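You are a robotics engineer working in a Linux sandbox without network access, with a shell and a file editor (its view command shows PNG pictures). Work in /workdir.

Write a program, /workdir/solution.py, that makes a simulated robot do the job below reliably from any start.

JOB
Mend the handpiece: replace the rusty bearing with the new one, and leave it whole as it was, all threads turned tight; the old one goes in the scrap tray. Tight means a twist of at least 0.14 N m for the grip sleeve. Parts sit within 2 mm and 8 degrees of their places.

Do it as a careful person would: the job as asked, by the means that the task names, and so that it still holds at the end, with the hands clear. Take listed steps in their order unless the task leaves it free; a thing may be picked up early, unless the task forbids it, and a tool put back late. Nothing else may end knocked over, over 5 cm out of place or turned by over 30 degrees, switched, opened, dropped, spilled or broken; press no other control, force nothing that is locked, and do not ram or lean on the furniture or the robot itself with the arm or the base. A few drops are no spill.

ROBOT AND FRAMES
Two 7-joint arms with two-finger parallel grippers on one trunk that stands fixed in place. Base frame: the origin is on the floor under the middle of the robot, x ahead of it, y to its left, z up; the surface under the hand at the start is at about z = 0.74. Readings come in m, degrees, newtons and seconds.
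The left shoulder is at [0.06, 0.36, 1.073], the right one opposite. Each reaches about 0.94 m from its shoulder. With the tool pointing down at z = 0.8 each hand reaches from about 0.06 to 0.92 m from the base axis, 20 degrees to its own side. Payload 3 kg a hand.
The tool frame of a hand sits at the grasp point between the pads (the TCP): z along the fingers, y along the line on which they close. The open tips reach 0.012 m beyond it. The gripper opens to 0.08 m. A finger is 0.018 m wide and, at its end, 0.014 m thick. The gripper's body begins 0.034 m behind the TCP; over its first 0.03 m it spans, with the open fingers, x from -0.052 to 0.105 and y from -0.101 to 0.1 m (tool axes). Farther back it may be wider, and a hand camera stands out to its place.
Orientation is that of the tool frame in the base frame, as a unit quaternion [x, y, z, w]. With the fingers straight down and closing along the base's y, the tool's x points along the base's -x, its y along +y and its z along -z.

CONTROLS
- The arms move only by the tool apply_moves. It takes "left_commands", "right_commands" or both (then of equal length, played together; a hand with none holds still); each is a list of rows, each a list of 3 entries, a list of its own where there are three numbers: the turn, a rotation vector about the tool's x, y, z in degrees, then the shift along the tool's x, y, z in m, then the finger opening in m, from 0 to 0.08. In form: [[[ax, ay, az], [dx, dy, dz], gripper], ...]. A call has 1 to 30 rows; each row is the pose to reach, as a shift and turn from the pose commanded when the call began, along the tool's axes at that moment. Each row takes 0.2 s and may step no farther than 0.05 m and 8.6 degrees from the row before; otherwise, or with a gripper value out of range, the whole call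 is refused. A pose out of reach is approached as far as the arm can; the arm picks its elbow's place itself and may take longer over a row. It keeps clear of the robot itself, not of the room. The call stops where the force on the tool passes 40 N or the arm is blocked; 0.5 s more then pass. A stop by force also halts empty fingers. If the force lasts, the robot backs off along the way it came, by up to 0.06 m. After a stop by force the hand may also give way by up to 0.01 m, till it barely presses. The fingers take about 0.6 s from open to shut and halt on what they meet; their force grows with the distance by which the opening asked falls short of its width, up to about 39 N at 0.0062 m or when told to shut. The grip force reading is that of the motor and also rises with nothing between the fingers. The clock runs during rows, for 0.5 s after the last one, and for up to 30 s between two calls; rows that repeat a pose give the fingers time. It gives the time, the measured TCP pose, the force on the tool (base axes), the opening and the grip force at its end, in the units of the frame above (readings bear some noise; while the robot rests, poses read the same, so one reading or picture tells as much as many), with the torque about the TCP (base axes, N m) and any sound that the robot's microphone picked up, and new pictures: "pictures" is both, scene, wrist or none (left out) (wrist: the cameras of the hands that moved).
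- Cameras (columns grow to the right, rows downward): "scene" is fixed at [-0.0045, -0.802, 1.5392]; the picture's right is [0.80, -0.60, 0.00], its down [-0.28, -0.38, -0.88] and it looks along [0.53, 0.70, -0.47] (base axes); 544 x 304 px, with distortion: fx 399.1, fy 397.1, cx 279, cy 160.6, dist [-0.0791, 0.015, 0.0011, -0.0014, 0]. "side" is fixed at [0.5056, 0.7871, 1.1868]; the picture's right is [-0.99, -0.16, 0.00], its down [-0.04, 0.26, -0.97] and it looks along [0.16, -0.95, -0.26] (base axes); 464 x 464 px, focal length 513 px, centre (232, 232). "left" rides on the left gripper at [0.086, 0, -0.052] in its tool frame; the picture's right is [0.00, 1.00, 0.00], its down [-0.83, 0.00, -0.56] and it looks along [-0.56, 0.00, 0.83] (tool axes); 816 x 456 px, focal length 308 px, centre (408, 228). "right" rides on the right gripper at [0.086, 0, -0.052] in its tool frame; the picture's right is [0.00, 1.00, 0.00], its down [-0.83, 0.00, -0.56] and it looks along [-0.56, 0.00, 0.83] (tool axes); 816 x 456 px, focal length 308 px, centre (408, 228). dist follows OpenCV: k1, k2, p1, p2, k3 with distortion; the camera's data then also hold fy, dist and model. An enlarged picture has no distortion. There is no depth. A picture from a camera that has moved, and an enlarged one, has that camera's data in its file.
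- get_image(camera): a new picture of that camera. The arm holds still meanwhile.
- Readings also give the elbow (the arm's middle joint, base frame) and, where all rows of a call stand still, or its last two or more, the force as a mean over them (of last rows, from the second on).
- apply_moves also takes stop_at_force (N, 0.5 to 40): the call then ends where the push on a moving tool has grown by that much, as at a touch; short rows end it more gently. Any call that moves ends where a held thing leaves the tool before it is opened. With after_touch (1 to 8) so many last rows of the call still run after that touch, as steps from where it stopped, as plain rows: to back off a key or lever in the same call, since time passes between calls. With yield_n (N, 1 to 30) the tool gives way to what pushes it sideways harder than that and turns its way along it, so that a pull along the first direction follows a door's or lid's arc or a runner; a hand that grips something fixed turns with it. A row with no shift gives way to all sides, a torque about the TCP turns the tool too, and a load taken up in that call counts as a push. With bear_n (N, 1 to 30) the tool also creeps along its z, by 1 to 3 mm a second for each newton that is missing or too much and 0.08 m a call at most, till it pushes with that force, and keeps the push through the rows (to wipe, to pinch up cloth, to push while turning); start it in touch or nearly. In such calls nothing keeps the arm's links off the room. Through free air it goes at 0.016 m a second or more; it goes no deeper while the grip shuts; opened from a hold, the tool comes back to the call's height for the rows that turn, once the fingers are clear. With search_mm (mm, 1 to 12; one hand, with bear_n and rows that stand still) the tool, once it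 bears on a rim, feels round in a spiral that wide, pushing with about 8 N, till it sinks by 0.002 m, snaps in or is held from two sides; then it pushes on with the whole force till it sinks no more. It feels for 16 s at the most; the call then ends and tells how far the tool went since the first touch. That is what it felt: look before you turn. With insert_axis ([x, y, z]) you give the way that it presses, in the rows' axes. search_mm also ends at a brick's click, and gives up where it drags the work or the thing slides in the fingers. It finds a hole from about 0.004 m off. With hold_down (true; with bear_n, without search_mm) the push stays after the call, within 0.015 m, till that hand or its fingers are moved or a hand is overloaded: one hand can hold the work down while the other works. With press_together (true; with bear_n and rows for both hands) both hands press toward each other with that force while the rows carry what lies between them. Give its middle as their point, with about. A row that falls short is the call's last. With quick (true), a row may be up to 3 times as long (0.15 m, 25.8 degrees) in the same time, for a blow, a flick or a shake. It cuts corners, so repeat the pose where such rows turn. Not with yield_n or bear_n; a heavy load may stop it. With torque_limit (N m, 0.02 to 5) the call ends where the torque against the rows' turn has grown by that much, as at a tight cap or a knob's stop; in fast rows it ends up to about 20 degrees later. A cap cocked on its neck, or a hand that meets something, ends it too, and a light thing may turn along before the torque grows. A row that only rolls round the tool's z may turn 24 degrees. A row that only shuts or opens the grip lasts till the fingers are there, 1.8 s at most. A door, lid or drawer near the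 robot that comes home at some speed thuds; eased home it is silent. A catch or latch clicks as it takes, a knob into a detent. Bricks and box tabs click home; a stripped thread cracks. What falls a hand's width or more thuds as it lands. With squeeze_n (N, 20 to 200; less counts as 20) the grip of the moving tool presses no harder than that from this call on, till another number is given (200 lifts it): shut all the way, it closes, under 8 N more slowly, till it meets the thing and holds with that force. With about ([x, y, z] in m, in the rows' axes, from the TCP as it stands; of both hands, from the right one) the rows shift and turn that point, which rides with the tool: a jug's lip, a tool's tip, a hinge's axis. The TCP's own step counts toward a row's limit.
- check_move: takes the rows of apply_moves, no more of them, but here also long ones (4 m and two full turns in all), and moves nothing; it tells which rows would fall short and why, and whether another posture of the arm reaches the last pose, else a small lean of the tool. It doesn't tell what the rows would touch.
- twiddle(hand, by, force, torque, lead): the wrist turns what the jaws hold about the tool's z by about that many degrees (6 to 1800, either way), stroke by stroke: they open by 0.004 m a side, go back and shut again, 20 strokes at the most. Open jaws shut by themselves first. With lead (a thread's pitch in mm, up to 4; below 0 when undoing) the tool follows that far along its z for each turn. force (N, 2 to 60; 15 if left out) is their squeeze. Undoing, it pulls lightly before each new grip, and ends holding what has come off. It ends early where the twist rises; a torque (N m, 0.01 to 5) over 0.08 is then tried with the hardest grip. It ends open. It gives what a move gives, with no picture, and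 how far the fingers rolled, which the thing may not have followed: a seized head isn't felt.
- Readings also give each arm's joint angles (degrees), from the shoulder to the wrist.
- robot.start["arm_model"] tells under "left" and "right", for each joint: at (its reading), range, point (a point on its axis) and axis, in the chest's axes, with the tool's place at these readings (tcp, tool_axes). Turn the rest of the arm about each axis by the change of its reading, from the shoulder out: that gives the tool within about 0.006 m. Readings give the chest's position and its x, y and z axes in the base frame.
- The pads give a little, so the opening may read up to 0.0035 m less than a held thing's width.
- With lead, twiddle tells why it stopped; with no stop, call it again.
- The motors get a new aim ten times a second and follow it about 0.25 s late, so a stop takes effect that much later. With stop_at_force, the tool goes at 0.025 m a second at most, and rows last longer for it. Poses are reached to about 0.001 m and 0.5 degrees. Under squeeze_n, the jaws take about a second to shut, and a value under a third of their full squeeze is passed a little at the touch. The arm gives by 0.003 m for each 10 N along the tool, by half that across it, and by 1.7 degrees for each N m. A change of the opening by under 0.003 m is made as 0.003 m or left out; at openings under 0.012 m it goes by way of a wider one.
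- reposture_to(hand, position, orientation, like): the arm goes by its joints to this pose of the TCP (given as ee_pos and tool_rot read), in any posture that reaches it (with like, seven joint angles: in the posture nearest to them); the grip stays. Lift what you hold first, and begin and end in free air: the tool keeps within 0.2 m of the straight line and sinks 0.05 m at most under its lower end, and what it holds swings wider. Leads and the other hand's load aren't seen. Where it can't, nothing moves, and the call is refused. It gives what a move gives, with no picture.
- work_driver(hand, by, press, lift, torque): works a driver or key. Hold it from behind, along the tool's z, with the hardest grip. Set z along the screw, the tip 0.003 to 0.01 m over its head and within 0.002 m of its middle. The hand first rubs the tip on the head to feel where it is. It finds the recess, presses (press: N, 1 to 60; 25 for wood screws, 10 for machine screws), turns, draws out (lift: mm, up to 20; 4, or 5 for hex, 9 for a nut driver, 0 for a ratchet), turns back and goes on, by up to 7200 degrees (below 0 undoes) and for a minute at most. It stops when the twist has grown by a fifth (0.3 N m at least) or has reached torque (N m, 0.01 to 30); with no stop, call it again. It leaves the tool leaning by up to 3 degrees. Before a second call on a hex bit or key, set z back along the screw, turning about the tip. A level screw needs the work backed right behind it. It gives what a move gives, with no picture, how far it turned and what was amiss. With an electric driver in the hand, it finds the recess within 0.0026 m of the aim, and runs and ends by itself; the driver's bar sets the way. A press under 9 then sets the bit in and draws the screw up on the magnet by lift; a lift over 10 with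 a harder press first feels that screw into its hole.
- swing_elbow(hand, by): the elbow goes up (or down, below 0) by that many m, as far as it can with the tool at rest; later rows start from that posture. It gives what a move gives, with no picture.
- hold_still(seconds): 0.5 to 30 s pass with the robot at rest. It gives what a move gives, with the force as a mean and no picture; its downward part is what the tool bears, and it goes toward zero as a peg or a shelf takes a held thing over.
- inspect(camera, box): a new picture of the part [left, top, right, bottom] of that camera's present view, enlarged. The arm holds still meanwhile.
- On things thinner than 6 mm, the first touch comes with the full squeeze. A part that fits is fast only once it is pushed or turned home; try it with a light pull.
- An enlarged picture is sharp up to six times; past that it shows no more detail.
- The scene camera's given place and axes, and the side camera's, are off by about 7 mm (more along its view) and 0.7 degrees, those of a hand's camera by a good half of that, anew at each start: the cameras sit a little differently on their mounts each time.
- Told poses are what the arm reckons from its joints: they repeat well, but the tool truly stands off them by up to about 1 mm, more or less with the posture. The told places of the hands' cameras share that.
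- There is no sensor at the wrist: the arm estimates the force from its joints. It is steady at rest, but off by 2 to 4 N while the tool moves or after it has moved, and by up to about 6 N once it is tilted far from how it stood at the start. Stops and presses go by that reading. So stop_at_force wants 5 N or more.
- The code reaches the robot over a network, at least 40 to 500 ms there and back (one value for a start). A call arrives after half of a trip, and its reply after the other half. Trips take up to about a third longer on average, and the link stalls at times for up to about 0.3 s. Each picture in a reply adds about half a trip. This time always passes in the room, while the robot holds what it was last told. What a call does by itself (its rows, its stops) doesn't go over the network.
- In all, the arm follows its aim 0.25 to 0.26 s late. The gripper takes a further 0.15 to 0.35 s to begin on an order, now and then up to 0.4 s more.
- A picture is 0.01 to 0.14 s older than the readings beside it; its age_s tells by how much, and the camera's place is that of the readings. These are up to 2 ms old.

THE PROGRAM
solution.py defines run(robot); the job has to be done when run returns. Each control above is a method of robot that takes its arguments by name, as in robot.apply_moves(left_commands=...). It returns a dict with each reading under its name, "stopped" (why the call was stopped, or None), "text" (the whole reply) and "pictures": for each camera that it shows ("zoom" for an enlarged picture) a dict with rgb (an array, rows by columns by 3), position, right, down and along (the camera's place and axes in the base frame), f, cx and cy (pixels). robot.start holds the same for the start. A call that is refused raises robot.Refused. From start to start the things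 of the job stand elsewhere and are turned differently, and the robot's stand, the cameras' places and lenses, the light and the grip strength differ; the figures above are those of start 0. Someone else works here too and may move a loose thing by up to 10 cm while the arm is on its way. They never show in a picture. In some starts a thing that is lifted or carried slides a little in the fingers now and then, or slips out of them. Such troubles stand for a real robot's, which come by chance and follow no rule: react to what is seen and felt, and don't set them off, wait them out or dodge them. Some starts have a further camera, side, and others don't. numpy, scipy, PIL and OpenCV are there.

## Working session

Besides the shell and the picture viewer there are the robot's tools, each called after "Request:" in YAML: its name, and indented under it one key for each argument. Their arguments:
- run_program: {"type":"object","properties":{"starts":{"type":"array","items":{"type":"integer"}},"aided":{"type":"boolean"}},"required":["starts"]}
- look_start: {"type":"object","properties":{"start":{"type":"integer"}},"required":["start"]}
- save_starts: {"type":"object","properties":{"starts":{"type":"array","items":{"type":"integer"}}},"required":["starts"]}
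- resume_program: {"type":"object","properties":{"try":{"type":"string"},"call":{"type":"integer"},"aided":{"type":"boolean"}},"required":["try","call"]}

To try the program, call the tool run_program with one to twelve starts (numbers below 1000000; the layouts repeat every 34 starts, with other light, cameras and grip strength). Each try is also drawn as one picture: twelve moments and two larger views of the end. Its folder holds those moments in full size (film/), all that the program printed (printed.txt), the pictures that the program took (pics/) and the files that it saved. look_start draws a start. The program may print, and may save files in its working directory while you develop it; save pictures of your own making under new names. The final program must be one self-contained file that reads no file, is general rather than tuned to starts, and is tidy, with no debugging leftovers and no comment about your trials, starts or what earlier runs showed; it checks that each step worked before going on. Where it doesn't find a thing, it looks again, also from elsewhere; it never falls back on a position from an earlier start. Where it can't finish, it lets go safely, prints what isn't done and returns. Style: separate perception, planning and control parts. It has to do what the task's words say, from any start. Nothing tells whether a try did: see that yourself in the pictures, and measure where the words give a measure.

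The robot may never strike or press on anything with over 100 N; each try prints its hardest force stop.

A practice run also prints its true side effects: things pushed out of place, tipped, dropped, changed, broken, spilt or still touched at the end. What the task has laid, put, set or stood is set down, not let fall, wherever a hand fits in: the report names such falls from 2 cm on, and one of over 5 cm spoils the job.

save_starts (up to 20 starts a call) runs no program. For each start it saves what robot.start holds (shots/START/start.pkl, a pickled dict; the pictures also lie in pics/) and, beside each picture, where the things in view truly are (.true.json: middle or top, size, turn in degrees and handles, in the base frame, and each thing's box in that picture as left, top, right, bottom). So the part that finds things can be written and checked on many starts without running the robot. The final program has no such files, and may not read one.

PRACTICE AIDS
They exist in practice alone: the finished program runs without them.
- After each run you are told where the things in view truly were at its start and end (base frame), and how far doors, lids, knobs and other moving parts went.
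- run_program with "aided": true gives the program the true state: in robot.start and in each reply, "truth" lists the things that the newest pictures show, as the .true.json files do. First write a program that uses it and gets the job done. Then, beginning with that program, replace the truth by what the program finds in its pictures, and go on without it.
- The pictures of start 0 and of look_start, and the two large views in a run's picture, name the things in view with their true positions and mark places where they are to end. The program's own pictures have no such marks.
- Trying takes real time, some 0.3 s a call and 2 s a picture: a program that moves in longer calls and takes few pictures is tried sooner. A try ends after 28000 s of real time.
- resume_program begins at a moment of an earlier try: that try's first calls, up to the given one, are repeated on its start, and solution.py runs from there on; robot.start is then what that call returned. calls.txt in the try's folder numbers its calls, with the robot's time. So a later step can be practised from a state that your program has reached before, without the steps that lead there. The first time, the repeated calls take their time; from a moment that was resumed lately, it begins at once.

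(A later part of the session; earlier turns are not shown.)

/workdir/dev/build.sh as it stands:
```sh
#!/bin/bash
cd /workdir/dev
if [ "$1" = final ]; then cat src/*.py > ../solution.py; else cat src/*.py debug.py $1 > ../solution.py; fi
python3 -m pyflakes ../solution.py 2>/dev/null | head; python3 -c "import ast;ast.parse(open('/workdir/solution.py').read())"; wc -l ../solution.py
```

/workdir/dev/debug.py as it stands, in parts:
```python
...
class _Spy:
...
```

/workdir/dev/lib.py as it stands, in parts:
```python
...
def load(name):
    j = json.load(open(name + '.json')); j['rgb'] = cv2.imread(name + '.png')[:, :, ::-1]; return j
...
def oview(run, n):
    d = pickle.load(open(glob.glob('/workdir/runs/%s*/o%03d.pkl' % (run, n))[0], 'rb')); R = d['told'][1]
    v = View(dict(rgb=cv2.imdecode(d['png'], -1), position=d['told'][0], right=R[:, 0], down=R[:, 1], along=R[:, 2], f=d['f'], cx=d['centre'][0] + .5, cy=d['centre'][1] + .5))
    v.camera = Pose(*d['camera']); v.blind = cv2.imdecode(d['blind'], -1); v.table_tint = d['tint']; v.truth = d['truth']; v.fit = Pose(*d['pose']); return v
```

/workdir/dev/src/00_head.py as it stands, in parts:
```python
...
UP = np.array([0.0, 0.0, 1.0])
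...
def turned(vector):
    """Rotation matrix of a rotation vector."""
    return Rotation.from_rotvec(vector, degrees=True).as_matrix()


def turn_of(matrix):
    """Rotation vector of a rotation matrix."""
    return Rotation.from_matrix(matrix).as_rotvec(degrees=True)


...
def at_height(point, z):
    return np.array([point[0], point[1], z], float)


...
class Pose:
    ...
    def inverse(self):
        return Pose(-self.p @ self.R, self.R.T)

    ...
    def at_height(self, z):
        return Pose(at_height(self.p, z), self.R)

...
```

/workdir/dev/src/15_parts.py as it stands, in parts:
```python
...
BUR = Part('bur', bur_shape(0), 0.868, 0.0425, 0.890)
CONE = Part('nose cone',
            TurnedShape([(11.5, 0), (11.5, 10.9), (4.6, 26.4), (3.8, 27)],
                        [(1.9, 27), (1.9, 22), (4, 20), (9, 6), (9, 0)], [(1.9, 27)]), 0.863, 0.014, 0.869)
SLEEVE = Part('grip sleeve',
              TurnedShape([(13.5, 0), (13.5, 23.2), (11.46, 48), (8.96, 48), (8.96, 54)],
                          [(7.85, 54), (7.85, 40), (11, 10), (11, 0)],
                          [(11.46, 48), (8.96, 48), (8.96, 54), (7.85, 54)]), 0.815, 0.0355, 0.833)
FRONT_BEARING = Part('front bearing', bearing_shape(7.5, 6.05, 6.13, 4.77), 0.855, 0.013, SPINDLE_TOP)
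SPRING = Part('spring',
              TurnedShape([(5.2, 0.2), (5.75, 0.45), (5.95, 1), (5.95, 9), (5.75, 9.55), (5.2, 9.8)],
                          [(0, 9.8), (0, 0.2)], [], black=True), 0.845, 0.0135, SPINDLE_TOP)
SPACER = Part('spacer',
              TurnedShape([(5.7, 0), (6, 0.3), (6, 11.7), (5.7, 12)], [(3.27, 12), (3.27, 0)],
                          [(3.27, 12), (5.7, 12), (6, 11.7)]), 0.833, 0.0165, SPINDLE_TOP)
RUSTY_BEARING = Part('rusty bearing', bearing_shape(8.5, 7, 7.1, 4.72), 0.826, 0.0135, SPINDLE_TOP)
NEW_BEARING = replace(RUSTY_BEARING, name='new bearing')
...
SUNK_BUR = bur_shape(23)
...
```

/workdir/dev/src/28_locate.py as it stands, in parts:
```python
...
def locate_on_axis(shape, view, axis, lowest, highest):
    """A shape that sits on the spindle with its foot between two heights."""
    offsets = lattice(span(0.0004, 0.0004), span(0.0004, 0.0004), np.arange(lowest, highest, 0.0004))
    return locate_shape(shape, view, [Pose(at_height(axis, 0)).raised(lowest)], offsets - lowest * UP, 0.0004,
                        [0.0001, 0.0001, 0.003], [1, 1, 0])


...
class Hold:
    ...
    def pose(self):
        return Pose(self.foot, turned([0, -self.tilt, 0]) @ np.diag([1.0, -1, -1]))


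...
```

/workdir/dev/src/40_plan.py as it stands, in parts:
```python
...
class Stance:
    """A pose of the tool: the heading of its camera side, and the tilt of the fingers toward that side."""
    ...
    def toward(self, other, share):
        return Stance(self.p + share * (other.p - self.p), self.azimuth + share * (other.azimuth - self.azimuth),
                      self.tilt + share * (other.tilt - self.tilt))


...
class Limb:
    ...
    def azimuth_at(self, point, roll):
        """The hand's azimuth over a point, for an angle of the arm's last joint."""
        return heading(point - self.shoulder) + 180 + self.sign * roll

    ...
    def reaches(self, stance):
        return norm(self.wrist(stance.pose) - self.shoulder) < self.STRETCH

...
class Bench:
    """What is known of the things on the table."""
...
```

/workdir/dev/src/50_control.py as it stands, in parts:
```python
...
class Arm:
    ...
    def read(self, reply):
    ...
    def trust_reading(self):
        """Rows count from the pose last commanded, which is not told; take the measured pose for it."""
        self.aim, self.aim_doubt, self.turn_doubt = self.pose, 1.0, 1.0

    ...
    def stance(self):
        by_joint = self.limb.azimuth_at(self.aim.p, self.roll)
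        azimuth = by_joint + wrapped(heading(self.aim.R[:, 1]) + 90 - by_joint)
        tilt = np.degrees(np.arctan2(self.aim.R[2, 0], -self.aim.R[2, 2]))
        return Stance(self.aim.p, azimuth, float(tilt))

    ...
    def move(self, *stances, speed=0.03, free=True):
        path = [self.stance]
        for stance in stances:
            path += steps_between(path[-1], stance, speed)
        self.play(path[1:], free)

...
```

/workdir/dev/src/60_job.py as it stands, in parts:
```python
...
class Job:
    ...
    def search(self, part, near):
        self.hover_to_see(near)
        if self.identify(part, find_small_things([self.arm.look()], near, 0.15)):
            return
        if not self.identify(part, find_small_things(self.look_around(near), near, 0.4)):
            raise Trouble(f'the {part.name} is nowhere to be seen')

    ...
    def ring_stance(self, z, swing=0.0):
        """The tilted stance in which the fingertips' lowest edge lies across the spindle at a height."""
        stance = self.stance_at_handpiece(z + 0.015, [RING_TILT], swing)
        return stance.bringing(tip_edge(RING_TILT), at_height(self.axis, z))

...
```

View /workdir/runs/029_start22/film.png

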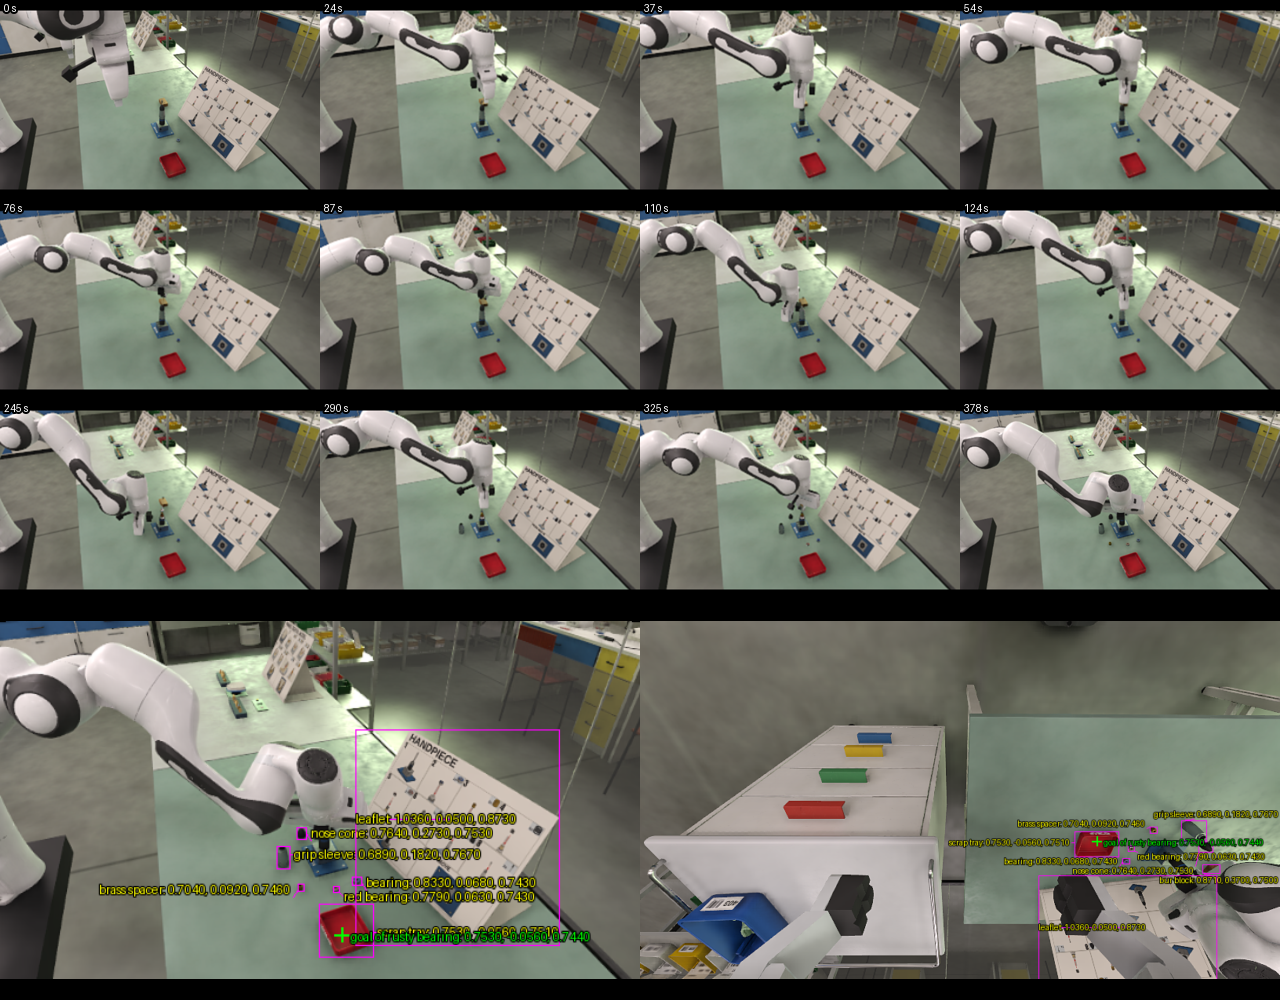

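```bash
cd /workdir; ls runs/029_start22/film runs/029_start22/pics | tail -40 | tr '\n' ' '; head -c 600 runs/029_start22/calls.txt; cat runs/029_start22/printed.txt | head -20 | cut -c1-200
```

```text
080_zoom.json 080_zoom.png 082_zoom.json 082_zoom.png 093_zoom.json 093_zoom.png 097_zoom.json 097_zoom.png 106_zoom.json 106_zoom.png 108_zoom.json 108_zoom.png 118_zoom.json 118_zoom.png 122_zoom.json 122_zoom.png 131_zoom.json 131_zoom.png 134_zoom.json 134_zoom.png 143_zoom.json 143_zoom.png 147_zoom.json 147_zoom.png 152_zoom.json 152_zoom.png 155_zoom.json 155_zoom.png 164_zoom.json 164_zoom.png 168_zoom.json 168_zoom.png 173_zoom.json 173_zoom.png 175_zoom.json 175_zoom.png 185_zoom.json 185_zoom.png 188_zoom.json 188_zoom.png 1 4.9 s apply_moves
2 8.3 s apply_moves
3 8.6 s get_image
4 12.4 s apply_moves
5 12.6 s get_image
6 16.3 s apply_moves
7 16.5 s get_image
8 20.4 s apply_moves
9 20.7 s get_image
10 23.6 s apply_moves
11 23.8 s inspect
12 27.6 s apply_moves
13 27.8 s inspect
14 31.5 s apply_moves
15 31.8 s inspect
16 34.1 s apply_moves
17 34.3 s inspect
18 36.7 s apply_moves
19 38.6 s apply_moves
20 38.9 s inspect
21 40.9 s apply_moves
22 42.2 s apply_moves
23 43.5 s apply_moves
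24 44.9 s apply_moves
25 46.2 s apply_moves
26 47.5 s apply_moves
27 48.9 s apply_moves
28 50.8 s apply_moves
29 53.7 s apply_moves
30   0.0 c0    fit o001 wire sup 0.91 seen 1.00 at [0.4597 0.2789 1.1545] lean 179.9 
   0.0 c0    fit o002 wire sup 0.95 seen 1.00 at [ 0.5726 -0.089   1.1661] lean 179.9 
   0.0 c0 > survey 
  23.6 c11      fit o003 nose cone sup 0.96 seen 1.00 at [0.7901 0.1696 0.863 ] lean 0.0 err [ 0.1 -0.4 -0.5] tilt 0
  27.6 c13      fit o004 nose cone sup 0.97 seen 1.00 at [0.7901 0.1692 0.863 ] lean 0.0 err [ 0.1 -0.8 -0.5] tilt 0
  31.5 c15      fit o005 nose cone sup 0.92 seen 1.00 at [0.7906 0.1691 0.863 ] lean 0.0 err [ 0.6 -0.9 -0.5] tilt 0
  31.5 c15    find_axis  [0.7904 0.1693 0.    ] mount [0.0017 0.0027 0.0002] 0.91
  34.1 c17     fit o006 rusty bearing sup 0.93 seen 1.00 at [0.834  0.0675 0.74  ] lean 0.0 err [ 1.  -0.5  0.5] tilt 0
  34.1 c17 > remove bur
  38.6 c20     fit o007 bur sup 0.77 seen 1.00 at [0.79   0.1695 0.8686] lean 0.3 err [-0.  -0.7  1. ] tilt 0
  38.6 c20  > take_off bur
  50.8 c28     grip bur p [0.7898 0.1694 0.9102] lag -0.2 w 0.0053 q7 -1 tilt 8
  53.7 c29     ! ['heard: pop']
  54.9 c31       fit o008 bur sup 0.72 seen 0.74 at [0.7908 0.1692 0.9002] lean 0.7 err [ 0.6 -0.7  0.6] tilt 1
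  54.9 c31     check_hold  foot [-6.2 -0.  41.3] tilt 8.8
  54.9 c31  > stow_bur 
  54.9 c31   > find_again 
  63.7 c35       fit o009 bur sup 0.87 seen 0.74 at [0.8683 0.3684 0.7794] lean 0.3 err [ 0.3 -0.5 -0.2] tilt 1
  63.7 c35     check_hold  foot [-6.2  0.  41.3] tilt 9.0
  63.7 c36      fit o010 wire sup 0.81 seen 1.00 at [0.8708 0.3694 0.74  ] lean 0.0 
```

```bash
cd /workdir; ls runs/029_start22/film; ls runs/029_start16/film; python3 -c "
import cv2,glob
for f in sorted(glob.glob('runs/029_start22/film/*'))[-3:]:
    im=cv2.imread(f); print(f, None if im is None else im.shape)"
```

```text
00_0s.png
01_24s.png
02_37s.png
03_54s.png
04_76s.png
05_87s.png
06_110s.png
07_124s.png
08_245s.png
09_290s.png
10_325s.png
11_378s.png
00_0s.png
01_15s.png
02_29s.png
03_35s.png
04_47s.png
05_58s.png
06_70s.png
07_84s.png
08_97s.png
09_104s.png
10_211s.png
11_225s.png
runs/029_start22/film/09_290s.png (400, 640, 3)
runs/029_start22/film/10_325s.png (400, 640, 3)
runs/029_start22/film/11_378s.png (400, 640, 3)
```

```bash
cd /workdir; tail -4 runs/029_start16/calls.txt; cat > dev/x1.py <<'E'

import pickle
def fake_job(robot, st, side):
    s0 = pickle.load(open('/workdir/shots/%d/start.pkl' % st, 'rb'))
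    spy = _Spy(robot); now = robot.start; spy.start = s0
    job = Job(spy)
    r = spy.hold_still(seconds=0.5)
    for a in job.arms: a.read(r); a.trust_reading(); a.opening = a.width
    job.arm = job.worker = job.arms[side == 'right']
    return job
def run(robot):
  try:
    job = fake_job(robot, 22, 'left'); arm = job.arm
    P = lambda x, y, a=0: Pose(np.array([x, y, .74]), turned(UP * a))
    job.axis = np.array([0.7904, 0.1693, 0])
    job.bench = Bench(P(.79, .17, 90), P(.96, .04, 10), P(.753, -.056, 92), P(.87, .37, 90), None,
        {NEW_BEARING: P(.833, .068), SPACER: P(.704, .092), FRONT_BEARING: P(.779, .063), SLEEVE: P(.689, .182), CONE: P(.764, .273), SPRING: P(.823, .272)})
    st = job.ring_stance(0.824, swing=24); print(st, arm.stance)
    here = arm.stance
    for s in (here.at_height(.965), st.at_height(.965), st.at_height(.93), st.at_height(.90), st.at_height(.88), st.at_height(.86), st.at_height(.85), st.at_height(.845), st.at_height(.84), st):
        try: arm.move(s)
        except Trouble as e: print(e)
        r = job.robot.get_image(camera='left'); job.robot.get_image(camera='scene')
        print(s.p, arm.pose.p, 'rot err', turn_of(s.pose.R.T @ arm.pose.R), r['left_wrist_force'], r['left_joint angles'], r['left_elbow'])
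        if arm.stopped: break
  except Exception: print(traceback.format_exc())
E
dev/build.sh x1.py
```

```text
81 215.5 s apply_moves
82 215.7 s inspect
83 222.7 s apply_moves
84 224.9 s apply_moves
1604 ../solution.py
```

Request:
resume_program:
  try: "029_start22"
  call: 160
  aided: true

```text
start 22: the program ran to its end; ended at 377 s after 4 calls; force stops 0; side effects: none; picture: runs/030_start22/film.png
truly, at the start (base frame, m): bearing middle [0.833, 0.068, 0.743], turned -171.0 degrees; grip sleeve middle [0.79, 0.17, 0.842], turned -90.0 degrees; nose cone middle [0.79, 0.17, 0.877], turned -90.0 degrees; grinding bur middle [0.79, 0.17, 0.892], turned -90.0 degrees; scrap tray top [0.753, -0.056, 0.744], turned -88.0 degrees
truly, at the end (base frame, m): bearing middle [0.833, 0.068, 0.743], turned -171.0 degrees; brass spacer middle [0.704, 0.092, 0.746], turned -22.0 degrees; preload spring middle [0.823, 0.273, 0.745], turned -33.0 degrees; red bearing middle [0.779, 0.063, 0.743], turned -27.0 degrees; grip sleeve middle [0.689, 0.182, 0.767], turned -88.0 degrees; nose cone middle [0.764, 0.273, 0.753], turned -108.0 degrees; grinding bur middle [0.869, 0.368, 0.769], turned 164.0 degrees; rusty bearing middle [0.79, 0.17, 0.829], turned -90.0 degrees; scrap tray top [0.753, -0.056, 0.744], turned -88.0 degrees; leaflet middle [1.036, 0.05, 0.873], turned -80.0 degrees; bur block middle [0.871, 0.37, 0.75], turned -90.0 degrees; scrap tray middle [0.753, -0.056, 0.751], turned -88.0 degrees
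   0.0 c0    fit o001 wire sup 0.91 seen 1.00 at [0.4597 0.2789 1.1545] lean 179.9 
   0.0 c0    fit o002 wire sup 0.95 seen 1.00 at [ 0.5726 -0.089   1.1661] lean 179.9 
Stance(p=array([0.7912, 0.1709, 0.8389]), azimuth=np.float64(64.3575490396712), tilt=30.0) Stance(p=array([0.79  , 0.1691, 0.8947]), azimuth=165.29525581755064, tilt=-0.11362388765870253)
Traceback (most recent call last):
  File "solution.py", line 1602, in run
    print(s.p, arm.pose.p, 'rot err', turn_of(s.pose.R.T @ arm.pose.R), r['left_wrist_force'], r['left_joint angles'], r['left_elbow'])
                                                                        ~^^^^^^^^^^^^^^^^^^^^
KeyError: 'left_wrist_force'
```

```bash
cd /workdir; python3 - <<'E'
p='dev/x1.py'; s=open(p).read()
s=s.replace("r = job.robot.get_image(camera='left'); job.robot.get_image(camera='scene')","r = job.robot.hold_still(seconds=0.5)")
s=s.replace("        if arm.stopped: break","        if arm.stopped: break\n    job.robot.get_image(camera='left'); job.robot.get_image(camera='scene')")
open(p,'w').write(s)
E
dev/build.sh x1.py
```

```text
1605 ../solution.py
```

Request:
resume_program:
  try: "029_start22"
  call: 160
  aided: true

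```text
start 22: the program ran to its end; ended at 400 s after 23 calls; force stops 0; side effects: none; picture: runs/031_start22/film.png
truly, at the start (base frame, m): bearing middle [0.833, 0.068, 0.743], turned -171.0 degrees; grip sleeve middle [0.79, 0.17, 0.842], turned -90.0 degrees; nose cone middle [0.79, 0.17, 0.877], turned -90.0 degrees; grinding bur middle [0.79, 0.17, 0.892], turned -90.0 degrees; scrap tray top [0.753, -0.056, 0.744], turned -88.0 degrees
truly, at the end (base frame, m): bearing middle [0.833, 0.068, 0.743], turned -171.0 degrees; brass spacer middle [0.704, 0.092, 0.746], turned -22.0 degrees; preload spring middle [0.823, 0.273, 0.745], turned -33.0 degrees; red bearing middle [0.779, 0.063, 0.743], turned -27.0 degrees; grip sleeve middle [0.689, 0.182, 0.767], turned -88.0 degrees; nose cone middle [0.764, 0.273, 0.753], turned -108.0 degrees; rusty bearing middle [0.79, 0.17, 0.829], turned -90.0 degrees; scrap tray top [0.753, -0.056, 0.744], turned -88.0 degrees; bur block middle [0.871, 0.37, 0.75], turned -90.0 degrees; scrap tray middle [0.753, -0.056, 0.751], turned -88.0 degrees; leaflet middle [1.036, 0.05, 0.873], turned -80.0 degrees
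   0.0 c0    fit o001 wire sup 0.91 seen 1.00 at [0.4597 0.2789 1.1545] lean 179.9 
   0.0 c0    fit o002 wire sup 0.95 seen 1.00 at [ 0.5726 -0.089   1.1661] lean 179.9 
Stance(p=array([0.7912, 0.1709, 0.8389]), azimuth=np.float64(64.3575490396712), tilt=30.0) Stance(p=array([0.7899, 0.1692, 0.8946]), azimuth=165.29525581755064, tilt=-0.11362388765870253)
[0.7899 0.1692 0.965 ] [0.7898 0.1696 0.9648] rot err [-0.0147 -0.      0.    ] [-0.1, 0.9, -0.7] [13.2, 44.3, 2.2, 68.1, -1.7, 67.5, 0.6] [0.3321, 0.2931, 1.2421]
[0.7912 0.1709 0.965 ] [0.7918 0.1708 0.9654] rot err [ 0.0098 -0.2722  0.1359] [0.7, 0.8, -0.2] [17.9, 43.2, 4.2, 72.9, -36.0, 66.1, -79.1] [0.321, 0.2701, 1.2472]
[0.7912 0.1709 0.93  ] [0.7916 0.1706 0.9309] rot err [ 0.077   0.161  -0.0728] [-1.8, -0.6, 1.4] [18.1, 45.6, 3.6, 73.7, -37.1, 63.4, -77.1] [0.3281, 0.2669, 1.2349]
[0.7912 0.1709 0.9   ] [0.7907 0.1713 0.9002] rot err [ 0.077   0.161  -0.0728] [1.0, 1.1, 0.1] [18.2, 47.8, 3.2, 74.4, -37.8, 60.9, -75.4] [0.3329, 0.2649, 1.224]
[0.7912 0.1709 0.88  ] [0.7916 0.171  0.8802] rot err [ 0.077   0.161  -0.0728] [-0.1, 0.0, -1.2] [18.3, 49.7, 2.9, 74.0, -38.2, 59.6, -74.6] [0.338, 0.263, 1.2151]
[0.7912 0.1709 0.86  ] [0.7912 0.1709 0.8606] rot err [ 0.077   0.161  -0.0728] [-0.7, 1.1, 0.6] [18.4, 51.5, 2.6, 73.8, -38.6, 58.2, -73.6] [0.3419, 0.262, 1.205]
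[0.7912 0.1709 0.85  ] [0.7907 0.1709 0.8496] rot err [ 0.077   0.161  -0.0728] [-0.3, 1.1, 0.9] [18.5, 52.4, 2.5, 73.6, -38.8, 57.5, -73.2] [0.3439, 0.2608, 1.2009]
[0.7912 0.1709 0.845 ] [0.791  0.1709 0.8451] rot err [0.0519 0.1769 0.0209] [0.5, 0.7, 1.7] [18.5, 52.9, 2.4, 73.5, -38.9, 57.2, -73.0] [0.345, 0.261, 1.198]
[0.7912 0.1709 0.84  ] [0.7907 0.1695 0.8405] rot err [-0.102  -0.2283 -0.0575] [-0.9, -1.9, 2.2] [18.5, 53.3, 2.5, 73.4, -38.9, 56.8, -72.9] [0.346, 0.2612, 1.1961]
[0.7912 0.1709 0.8389] [0.7906 0.1695 0.8393] rot err [-0.0672 -0.0756 -0.0482] [-0.9, -2.7, 2.7] [18.5, 53.4, 2.4, 73.4, -38.9, 56.7, -72.8] [0.3461, 0.2609, 1.1951]
```

```bash
cd /workdir; grep -rh -i "check_move\|would fall\|falls short\|out of reach\|reached" runs/*/printed.txt | sort | uniq -c | sort -rn | head -12 | cut -c1-400; grep -h "left the\|leaves\|slipped\|no longer" runs/*/printed.txt | head -5 | cut -c1-300; cd dev; cat > t3.py <<'E'
from lib import *
import re
order=[BUR,CONE,SLEEVE,FRONT_BEARING,SPRING,SPACER,RUSTY_BEARING]
for run in ('029_start0','029_start1','029_start22'):
    L=open(f'/workdir/runs/{run}/printed.txt').read().split('\n')
    ax=np.array({'029_start0':[.6902,.0698,0],'029_start1':[.6605,-.0702,0],'029_start22':[.7904,.1693,0]}[run])
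    for i,l in enumerate(L):
        m=re.search(r'> remove (.*)',l)
        if m:
            k=[p.name for p in order].index(m.group(1).strip()); n=int(re.search(r'o(\d+)',L[i+1]).group(1)); v=oview(run,n)
            out=[]
            for p in order[max(k-1,0):k+1]:
                f=locate_on_axis(SUNK_BUR if p is BUR else p.shape,v,ax,p.seat-.003,p.seat+.02); out.append('%s %.2f seen %.2f dz %.1f'%(p.name,f.support,f.seen,(f.pose.p[2]-p.seat)*1e3))
            print(run,' | '.join(out))
E
python3 t3.py
```

```text
      1 [turn] t=63.6 p=[0.6899 0.0703 0.8604] z=[-0.0026 -0.0054 -1.    ] az=128.6 F=[0.  2.1 3.3] T=[ 0.    0.4  -0.08] w=0.0226 g=38.3 q7=118.8 stop= ['left hand out of reach, approached as far as the arm can: row 4 (row 4: joint 7 at its end (1 is at the shoulder); short by 0.0 m and 13.0 degrees)', 'heard: pop']
      1 [touch45] t=265.9 p=[0.5505 0.0995 0.7697] z=[ 0.5588 -0.2001 -0.8048] az=160.2 F=[-0.6 -1.1 -0.9] T=[0.05 0.25 0.1 ] w=0.0154 g=0.0 q7=-157.4 stop= ['left hand out of reach, approached as far as the arm can: row 8 (row 8: joint 6 at its end (1 is at the shoulder); short by 0.003 m and 0.0 degrees)']
[up] t=306.4 p=[0.6909 0.0695 0.8879] z=[ 0.4695 -0.1746 -0.8655] az=160.0 F=[ 0.4  0.5 -0.8] T=[ 0.22  0.3  -0.12] w=0.0056 g=20.7 q7=-173.3 stop=stopped in row 3 (left hand): the held thing left the tool; the comman []
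[up] t=326.8 p=[0.6911 0.0699 0.8911] z=[ 0.4786 -0.1742 -0.8606] az=160.1 F=[ 0.5 -1.   1.2] T=[ 0.11  0.4  -0.02] w=0.0089 g=0.1 q7=-169.7 stop=stopped in row 6 (left hand): the held thing left the tool; the comman ['stops so far: 2, the hardest at 50 N']
[up] t=371.2 p=[0.6914 0.0693 0.8603] z=[ 0.4666 -0.1701 -0.868 ] az=160.1 F=[ 1.9 -1.8 -1. ] T=[0.17 0.39 0.03] w=0.0059 g=19.0 q7=-164.1 stop=stopped in row 4 (left hand): the held thing left the tool; the comman ['stops so far: 4, the hardest at 65 N']
   869.4:-1,-0,-7 869.5:-2,-0,-16 872.4:-2,-0,-17 875.6:-2,-1,-17 878.6:-2,-1,-18 882.5:-1,-2,-17 885.8:-2,-2,-18 887.8:-3,-3,-18 890.5:-3,-3,-18 893.1:-4,-3,-19 904.1:1,-1,-0 0.0 stopped in row 2 (left hand): the held thing left the tool; the commanded pose is now the measured one
 224.9 c84    TROUBLE in check_hold : the grip sleeve is no longer in the fingers
029_start0 bur 0.67 seen 1.00 dz -0.6
029_start0 bur 0.31 seen 0.34 dz 6.5 | nose cone 0.92 seen 1.00 dz 0.0
029_start0 nose cone 0.51 seen 0.72 dz -0.7 | grip sleeve 0.67 seen 1.00 dz -0.3
029_start0 grip sleeve 0.19 seen 0.77 dz 0.8 | front bearing 0.74 seen 1.00 dz -0.7
029_start0 front bearing 0.22 seen 1.00 dz -3.1 | spring 0.72 seen 1.00 dz -1.6
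029_start0 spring 0.22 seen 1.00 dz -1.7 | spacer 0.75 seen 1.00 dz -0.3
029_start0 spacer 0.20 seen 1.00 dz -3.1 | rusty bearing 0.72 seen 1.00 dz -0.1
029_start1 bur 0.00 seen 0.00 dz -3.0
029_start1 bur 0.00 seen 0.00 dz -3.0 | nose cone 0.00 seen 0.00 dz -3.0
029_start1 nose cone 0.00 seen 0.00 dz -3.0 | grip sleeve 0.00 seen 0.00 dz -3.0
029_start1 grip sleeve 0.20 seen 0.80 dz 3.1 | front bearing 0.73 seen 1.00 dz -0.0
029_start1 front bearing 0.25 seen 1.00 dz -1.9 | spring 0.79 seen 1.00 dz -1.6
029_start1 spring 0.25 seen 1.00 dz -0.8 | spacer 0.78 seen 1.00 dz 0.5
029_start1 spacer 0.17 seen 1.00 dz 1.1 | rusty bearing 0.74 seen 1.00 dz 0.5
029_start22 bur 0.77 seen 1.00 dz 0.6
029_start22 bur 0.36 seen 0.52 dz 6.8 | nose cone 0.94 seen 1.00 dz 0.6
029_start22 nose cone 0.52 seen 0.76 dz 0.3 | grip sleeve 0.74 seen 1.00 dz 0.8
029_start22 grip sleeve 0.17 seen 0.80 dz 2.4 | front bearing 0.71 seen 1.00 dz 0.2
029_start22 front bearing 0.25 seen 1.00 dz -2.9 | spring 0.75 seen 1.00 dz -0.3
029_start22 spring 0.24 seen 1.00 dz -0.4 | spacer 0.73 seen 1.00 dz 1.0
029_start22 spacer 0.20 seen 1.00 dz -2.2 | rusty bearing 0.76 seen 1.00 dz 1.0
```

```bash
cd /workdir; sed -n 1,14p runs/029_start1/printed.txt | cut -c1-200; python3 -c "
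import pickle; s=pickle.load(open('shots/0/start.pkl','rb')); print(s['arm_model']['left']['range']); print(list(s.keys()))"; python3 - <<'E'
s=open('/workdir/dev/x1.py').read()
s=s[:s.index("    st = job.ring_stance")]+'''
    arm.move(arm.stance.at_height(.965))
    import time
    for place in (np.array([.79,.17,.91]), np.array([.65,.15,.756])):
      for tilt in (45, -25, -45, -60, 70, 90):
        out = []
        for roll in range(-180, 181, 45):
            goal = Stance(place, arm.limb.azimuth_at(place, roll), tilt); here = arm.stance
            path = [here.toward(goal.at_height(.965), k / 4) for k in range(1, 5)] + [goal]
            steps = [arm.aim.inverse() @ s.pose for s in path]
            r = job.robot._r.check_move(left_commands=[[turn_of(s.R).tolist(), s.p.tolist(), arm.opening] for s in steps])
            print(place, tilt, roll, int(arm.limb.reaches(goal)), {k: v for k, v in r.items() if k not in ('text', 'pictures', 'truth')} if roll == -180 and tilt == 45 else '', r['text'].replace('\\n', ' | ')[:230])
  except Exception: print(traceback.format_exc())
'''
open('/workdir/dev/x2.py','w').write(s)
E
dev/build.sh x2.py
```

```text
   0.0 c0    fit o001 wire sup 0.92 seen 1.00 at [0.6031 0.1689 1.1616] lean 179.8 
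   0.0 c0    fit o002 wire sup 0.93 seen 1.00 at [ 0.5771 -0.3233  1.1776] lean 179.8 
   0.0 c0 > survey 
  20.9 c11      fit o003 nose cone sup 0.95 seen 1.00 at [ 0.6611 -0.0698  0.863 ] lean 0.0 err [ 1.1  0.2 -0.5] tilt 0
  24.5 c13      fit o004 nose cone sup 0.96 seen 1.00 at [ 0.6609 -0.0704  0.863 ] lean 0.0 err [ 0.9 -0.4 -0.5] tilt 0
  28.2 c15      fit o005 nose cone sup 0.96 seen 1.00 at [ 0.6605 -0.0703  0.863 ] lean 0.0 err [ 0.5 -0.3 -0.5] tilt 0
  28.2 c15    find_axis  [ 0.6606 -0.0702  0.    ] mount [-0.0013  0.0014 -0.003 ] 0.93
  30.6 c17     fit o006 rusty bearing sup 0.83 seen 1.00 at [ 0.5724 -0.1076  0.74  ] lean 0.0 err [ 0.4 -0.6  0.5] tilt 0
  30.6 c17 > remove bur
  34.7 c20     fit o007 bur sup 0.63 seen 1.00 at [ 0.6602 -0.0704  0.8678] lean 0.4 err [ 0.2 -0.2  0.2] tilt 0
  34.7 c20  > take_off bur
  38.1 c22     grip bur p [ 0.6608 -0.0704  0.9102] lag -0.3 w 0.0049 q7 0 tilt 0
  40.9 c23     ! ['heard: pop']
  41.9 c25       fit o008 bur sup 0.87 seen 0.72 at [ 0.6602 -0.07    0.8991] lean 0.2 err [ 1.3  0.1 -0.5] tilt 1
[[-164.0, 164.0], [-99.0, 99.0], [-164.0, 164.0], [6.0, 174.0], [-164.0, 164.0], [-33.0, 179.0], [-209.0, 119.0]]
['stopped', 'text', 'time_s', 'left_ee_pos', 'left_tool_rot', 'left_wrist_force', 'left_wrist_torque', 'left_width', 'left_grasp_force', 'left_joint angles', 'left_elbow', 'right_ee_pos', 'right_tool_rot', 'right_wrist_force', 'right_wrist_torque', 'right_width', 'right_grasp_force', 'right_joint angles', 'right_elbow', 'chest position', 'chest axes', 'pictures', 'arm_model']
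1608 ../solution.py
```

Request:
resume_program:
  try: "029_start22"
  call: 160
  aided: true

```text
start 22: the program ran to its end; ended at 401 s after 110 calls; force stops 0; side effects: none; picture: runs/032_start22/film.png
truly, at the start (base frame, m): bearing middle [0.833, 0.068, 0.743], turned -171.0 degrees; grip sleeve middle [0.79, 0.17, 0.842], turned -90.0 degrees; nose cone middle [0.79, 0.17, 0.877], turned -90.0 degrees; grinding bur middle [0.79, 0.17, 0.892], turned -90.0 degrees; scrap tray top [0.753, -0.056, 0.744], turned -88.0 degrees
truly, at the end (base frame, m): bearing middle [0.833, 0.068, 0.743], turned -171.0 degrees; brass spacer middle [0.704, 0.092, 0.746], turned -22.0 degrees; preload spring middle [0.823, 0.273, 0.745], turned -33.0 degrees; red bearing middle [0.779, 0.063, 0.743], turned -27.0 degrees; grip sleeve middle [0.689, 0.182, 0.767], turned -88.0 degrees; nose cone middle [0.764, 0.273, 0.753], turned -108.0 degrees; grinding bur middle [0.869, 0.368, 0.769], turned 164.0 degrees; rusty bearing middle [0.79, 0.17, 0.829], turned -90.0 degrees; scrap tray top [0.753, -0.056, 0.744], turned -88.0 degrees; leaflet middle [1.036, 0.05, 0.873], turned -80.0 degrees; bur block middle [0.871, 0.37, 0.75], turned -90.0 degrees; scrap tray middle [0.753, -0.056, 0.751], turned -88.0 degrees
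ed by [5.0, -2.0, 14.0] degrees abo
[0.65  0.15  0.756] 70 -135 1  every row is in reach
[0.65  0.15  0.756] 70 -90 1  every row is in reach
[0.65  0.15  0.756] 70 -45 0  left hand would fall short: row 2, 3, 4, 5 (row 2: the arm is stretched; short by 0.02 m and 13.0 degrees; no clear posture reaches the last pose from here; it does with the tool turned by [4.0, -9.0, -28.0] degrees about the base
[0.65  0.15  0.756] 70 0 0  left hand would fall short: row 2, 3, 4, 5 (row 2: the arm is stretched; short by 0.023 m and 13.0 degrees; no clear posture reaches the last pose from here)
[0.65  0.15  0.756] 70 45 0  left hand would fall short: row 2, 3, 4, 5 (row 2: the arm is stretched; short by 0.022 m and 13.0 degrees; no clear posture reaches the last pose from here; it does with the tool turned by [-9.0, -4.0, 28.0] degrees about the bas
[0.65  0.15  0.756] 70 90 1  every row is in reach
[0.65  0.15  0.756] 70 135 1  every row is in reach
[0.65  0.15  0.756] 70 180 1  left hand would fall short: row 5 (row 5: joint 5 at its end (1 is at the shoulder); short by 0.198 m and 0.0 degrees; no clear posture reaches the last pose from here; it does with the tool turned by [5.0, -2.0, 14.0] degrees abo
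[0.65  0.15  0.756] 90 -180 1  every row is in reach
[0.65  0.15  0.756] 90 -135 1  every row is in reach
[0.65  0.15  0.756] 90 -90 1  left hand would fall short: row 2, 3 (row 2: the arm is stretched; short by 0.034 m and 33.0 degrees; another posture of the arm reaches the last pose)
[0.65  0.15  0.756] 90 -45 0  left hand would fall short: row 1, 2, 3, 4, 5 (row 1: the arm is stretched; short by 0.005 m and 4.0 degrees; no clear posture reaches the last pose from here)
[0.65  0.15  0.756] 90 0 0  left hand would fall short: row 1, 2, 3, 4, 5 (row 1: the arm is stretched; short by 0.005 m and 4.0 degrees; no clear posture reaches the last pose from here)
[0.65  0.15  0.756] 90 45 0  left hand would fall short: row 1, 2, 3, 4, 5 (row 1: the arm is stretched; short by 0.005 m and 4.0 degrees; no clear posture reaches the last pose from here)
[0.65  0.15  0.756] 90 90 1  left hand would fall short: row 2, 3 (row 2: the arm is stretched; short by 0.036 m and 32.0 degrees; another posture of the arm reaches the last pose)
[0.65  0.15  0.756] 90 135 1  every row is in reach
[0.65  0.15  0.756] 90 180 1  left hand would fall short: row 4 (row 4: joint 5 at its end (1 is at the shoulder); short by 0.007 m and 11.0 degrees; another posture of the arm reaches the last pose)
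```

```bash
cd /workdir; R=$(ls -d runs/* | tail -1); head -12 $R/printed.txt | cut -c1-420; echo; python3 - <<E
import re
for l in open('$R/printed.txt').read().split('\n')[2:]:
    m=re.match(r'\[(.*?)\] (-?\d+) (-?\d+) (\d)',l)
    if m:
        if m.group(3)=='-180': print('\n',m.group(1)[:5],m.group(2).rjust(4),end=': ')
        j=re.findall(r'joint (\d)',l); print(m.group(3),m.group(4),('j'+''.join(sorted(set(j)))) if j else ('SHORT' if 'short' in l else 'ok'),end=' | ')
E
```

```text
   0.0 c0    fit o001 wire sup 0.91 seen 1.00 at [0.4597 0.2789 1.1545] lean 179.9 
   0.0 c0    fit o002 wire sup 0.95 seen 1.00 at [ 0.5726 -0.089   1.1661] lean 179.9 
[0.79 0.17 0.91] 45 -180 1 {'stopped': None, 'every row is in reach': ''} every row is in reach
[0.79 0.17 0.91] 45 -135 1  every row is in reach
[0.79 0.17 0.91] 45 -90 1  left hand would fall short: row 2, 3, 4 (row 2: the arm is stretched; short by 0.002 m and 18.0 degrees; another posture of the arm reaches the last pose)
[0.79 0.17 0.91] 45 -45 0  left hand would fall short: row 2, 3, 4, 5 (row 2: the arm is stretched; short by 0.001 m and 14.0 degrees; no clear posture reaches the last pose from here)
[0.79 0.17 0.91] 45 0 0  left hand would fall short: row 2, 3, 4, 5 (row 2: the arm is stretched; short by 0.0 m and 11.0 degrees; no clear posture reaches the last pose from here)
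[0.79 0.17 0.91] 45 45 0  left hand would fall short: row 2, 3, 4, 5 (row 2: the arm is stretched; short by 0.0 m and 15.0 degrees; no clear posture reaches the last pose from here)
[0.79 0.17 0.91] 45 90 1  left hand would fall short: row 2, 3, 4 (row 2: the arm is stretched; short by 0.003 m and 18.0 degrees; another posture of the arm reaches the last pose)
[0.79 0.17 0.91] 45 135 1  every row is in reach
[0.79 0.17 0.91] 45 180 1  every row is in reach
[0.79 0.17 0.91] -25 -180 0  left hand would fall short: row 3, 4, 5 (row 3: the arm is stretched; short by 0.002 m and 4.0 degrees; no clear posture reaches the last pose from here; it does with the tool turned by [-8.0, -29.0, 0.0] degrees about the base ax


 0.79    45: -180 1 ok | -135 1 ok | -90 1 SHORT | -45 0 SHORT | 0 0 SHORT | 45 0 SHORT | 90 1 SHORT | 135 1 ok | 180 1 ok | 
 0.79   -25: -180 0 SHORT | -135 0 SHORT | -90 1 ok | -45 1 ok | 0 1 ok | 45 1 ok | 90 1 ok | 135 0 j7 | 180 0 j7 | 
 0.79   -45: -180 0 SHORT | -135 0 SHORT | -90 1 ok | -45 1 ok | 0 1 ok | 45 1 ok | 90 1 ok | 135 0 SHORT | 180 0 SHORT | 
 0.79   -60: -180 0 SHORT | -135 0 SHORT | -90 1 ok | -45 1 ok | 0 1 ok | 45 1 ok | 90 1 ok | 135 0 SHORT | 180 0 SHORT | 
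 0.79    70: -180 1 j5 | -135 1 SHORT | -90 1 SHORT | -45 0 SHORT | 0 0 SHORT | 45 0 SHORT | 90 1 SHORT | 135 1 SHORT | 180 1 SHORT | 
 0.79    90: -180 1 SHORT | -135 1 SHORT | -90 0 SHORT | -45 0 SHORT | 0 0 SHORT | 45 0 SHORT | 90 0 SHORT | 135 1 SHORT | 180 1 SHORT | 
 0.65    45: -180 1 ok | -135 1 ok | -90 1 ok | -45 1 ok | 0 0 ok | 45 1 ok | 90 1 ok | 135 1 ok | 180 1 ok | 
 0.65   -25: -180 1 j2 | -135 1 ok | -90 1 ok | -45 1 ok | 0 1 ok | 45 1 ok | 90 1 ok | 135 1 ok | 180 1 j2 | 
 0.65   -45: -180 0 j7 | -135 1 ok | -90 1 ok | -45 1 ok | 0 1 ok | 45 1 ok | 90 1 ok | 135 1 ok | 180 0 j2 | 
 0.65   -60: -180 0 SHORT | -135 0 ok | -90 1 ok | -45 1 ok | 0 1 j5 | 45 1 ok | 90 1 ok | 135 0 j2 | 180 0 j7 | 
 0.65    70: -180 1 j5 | -135 1 ok | -90 1 ok | -45 0 SHORT | 0 0 SHORT | 45 0 SHORT | 90 1 ok | 135 1 ok | 180 1 j5 | 
 0.65    90: -180 1 ok | -135 1 ok | -90 1 SHORT | -45 0 SHORT | 0 0 SHORT | 45 0 SHORT | 90 1 SHORT | 135 1 ok | 180 1 j5 | 
```

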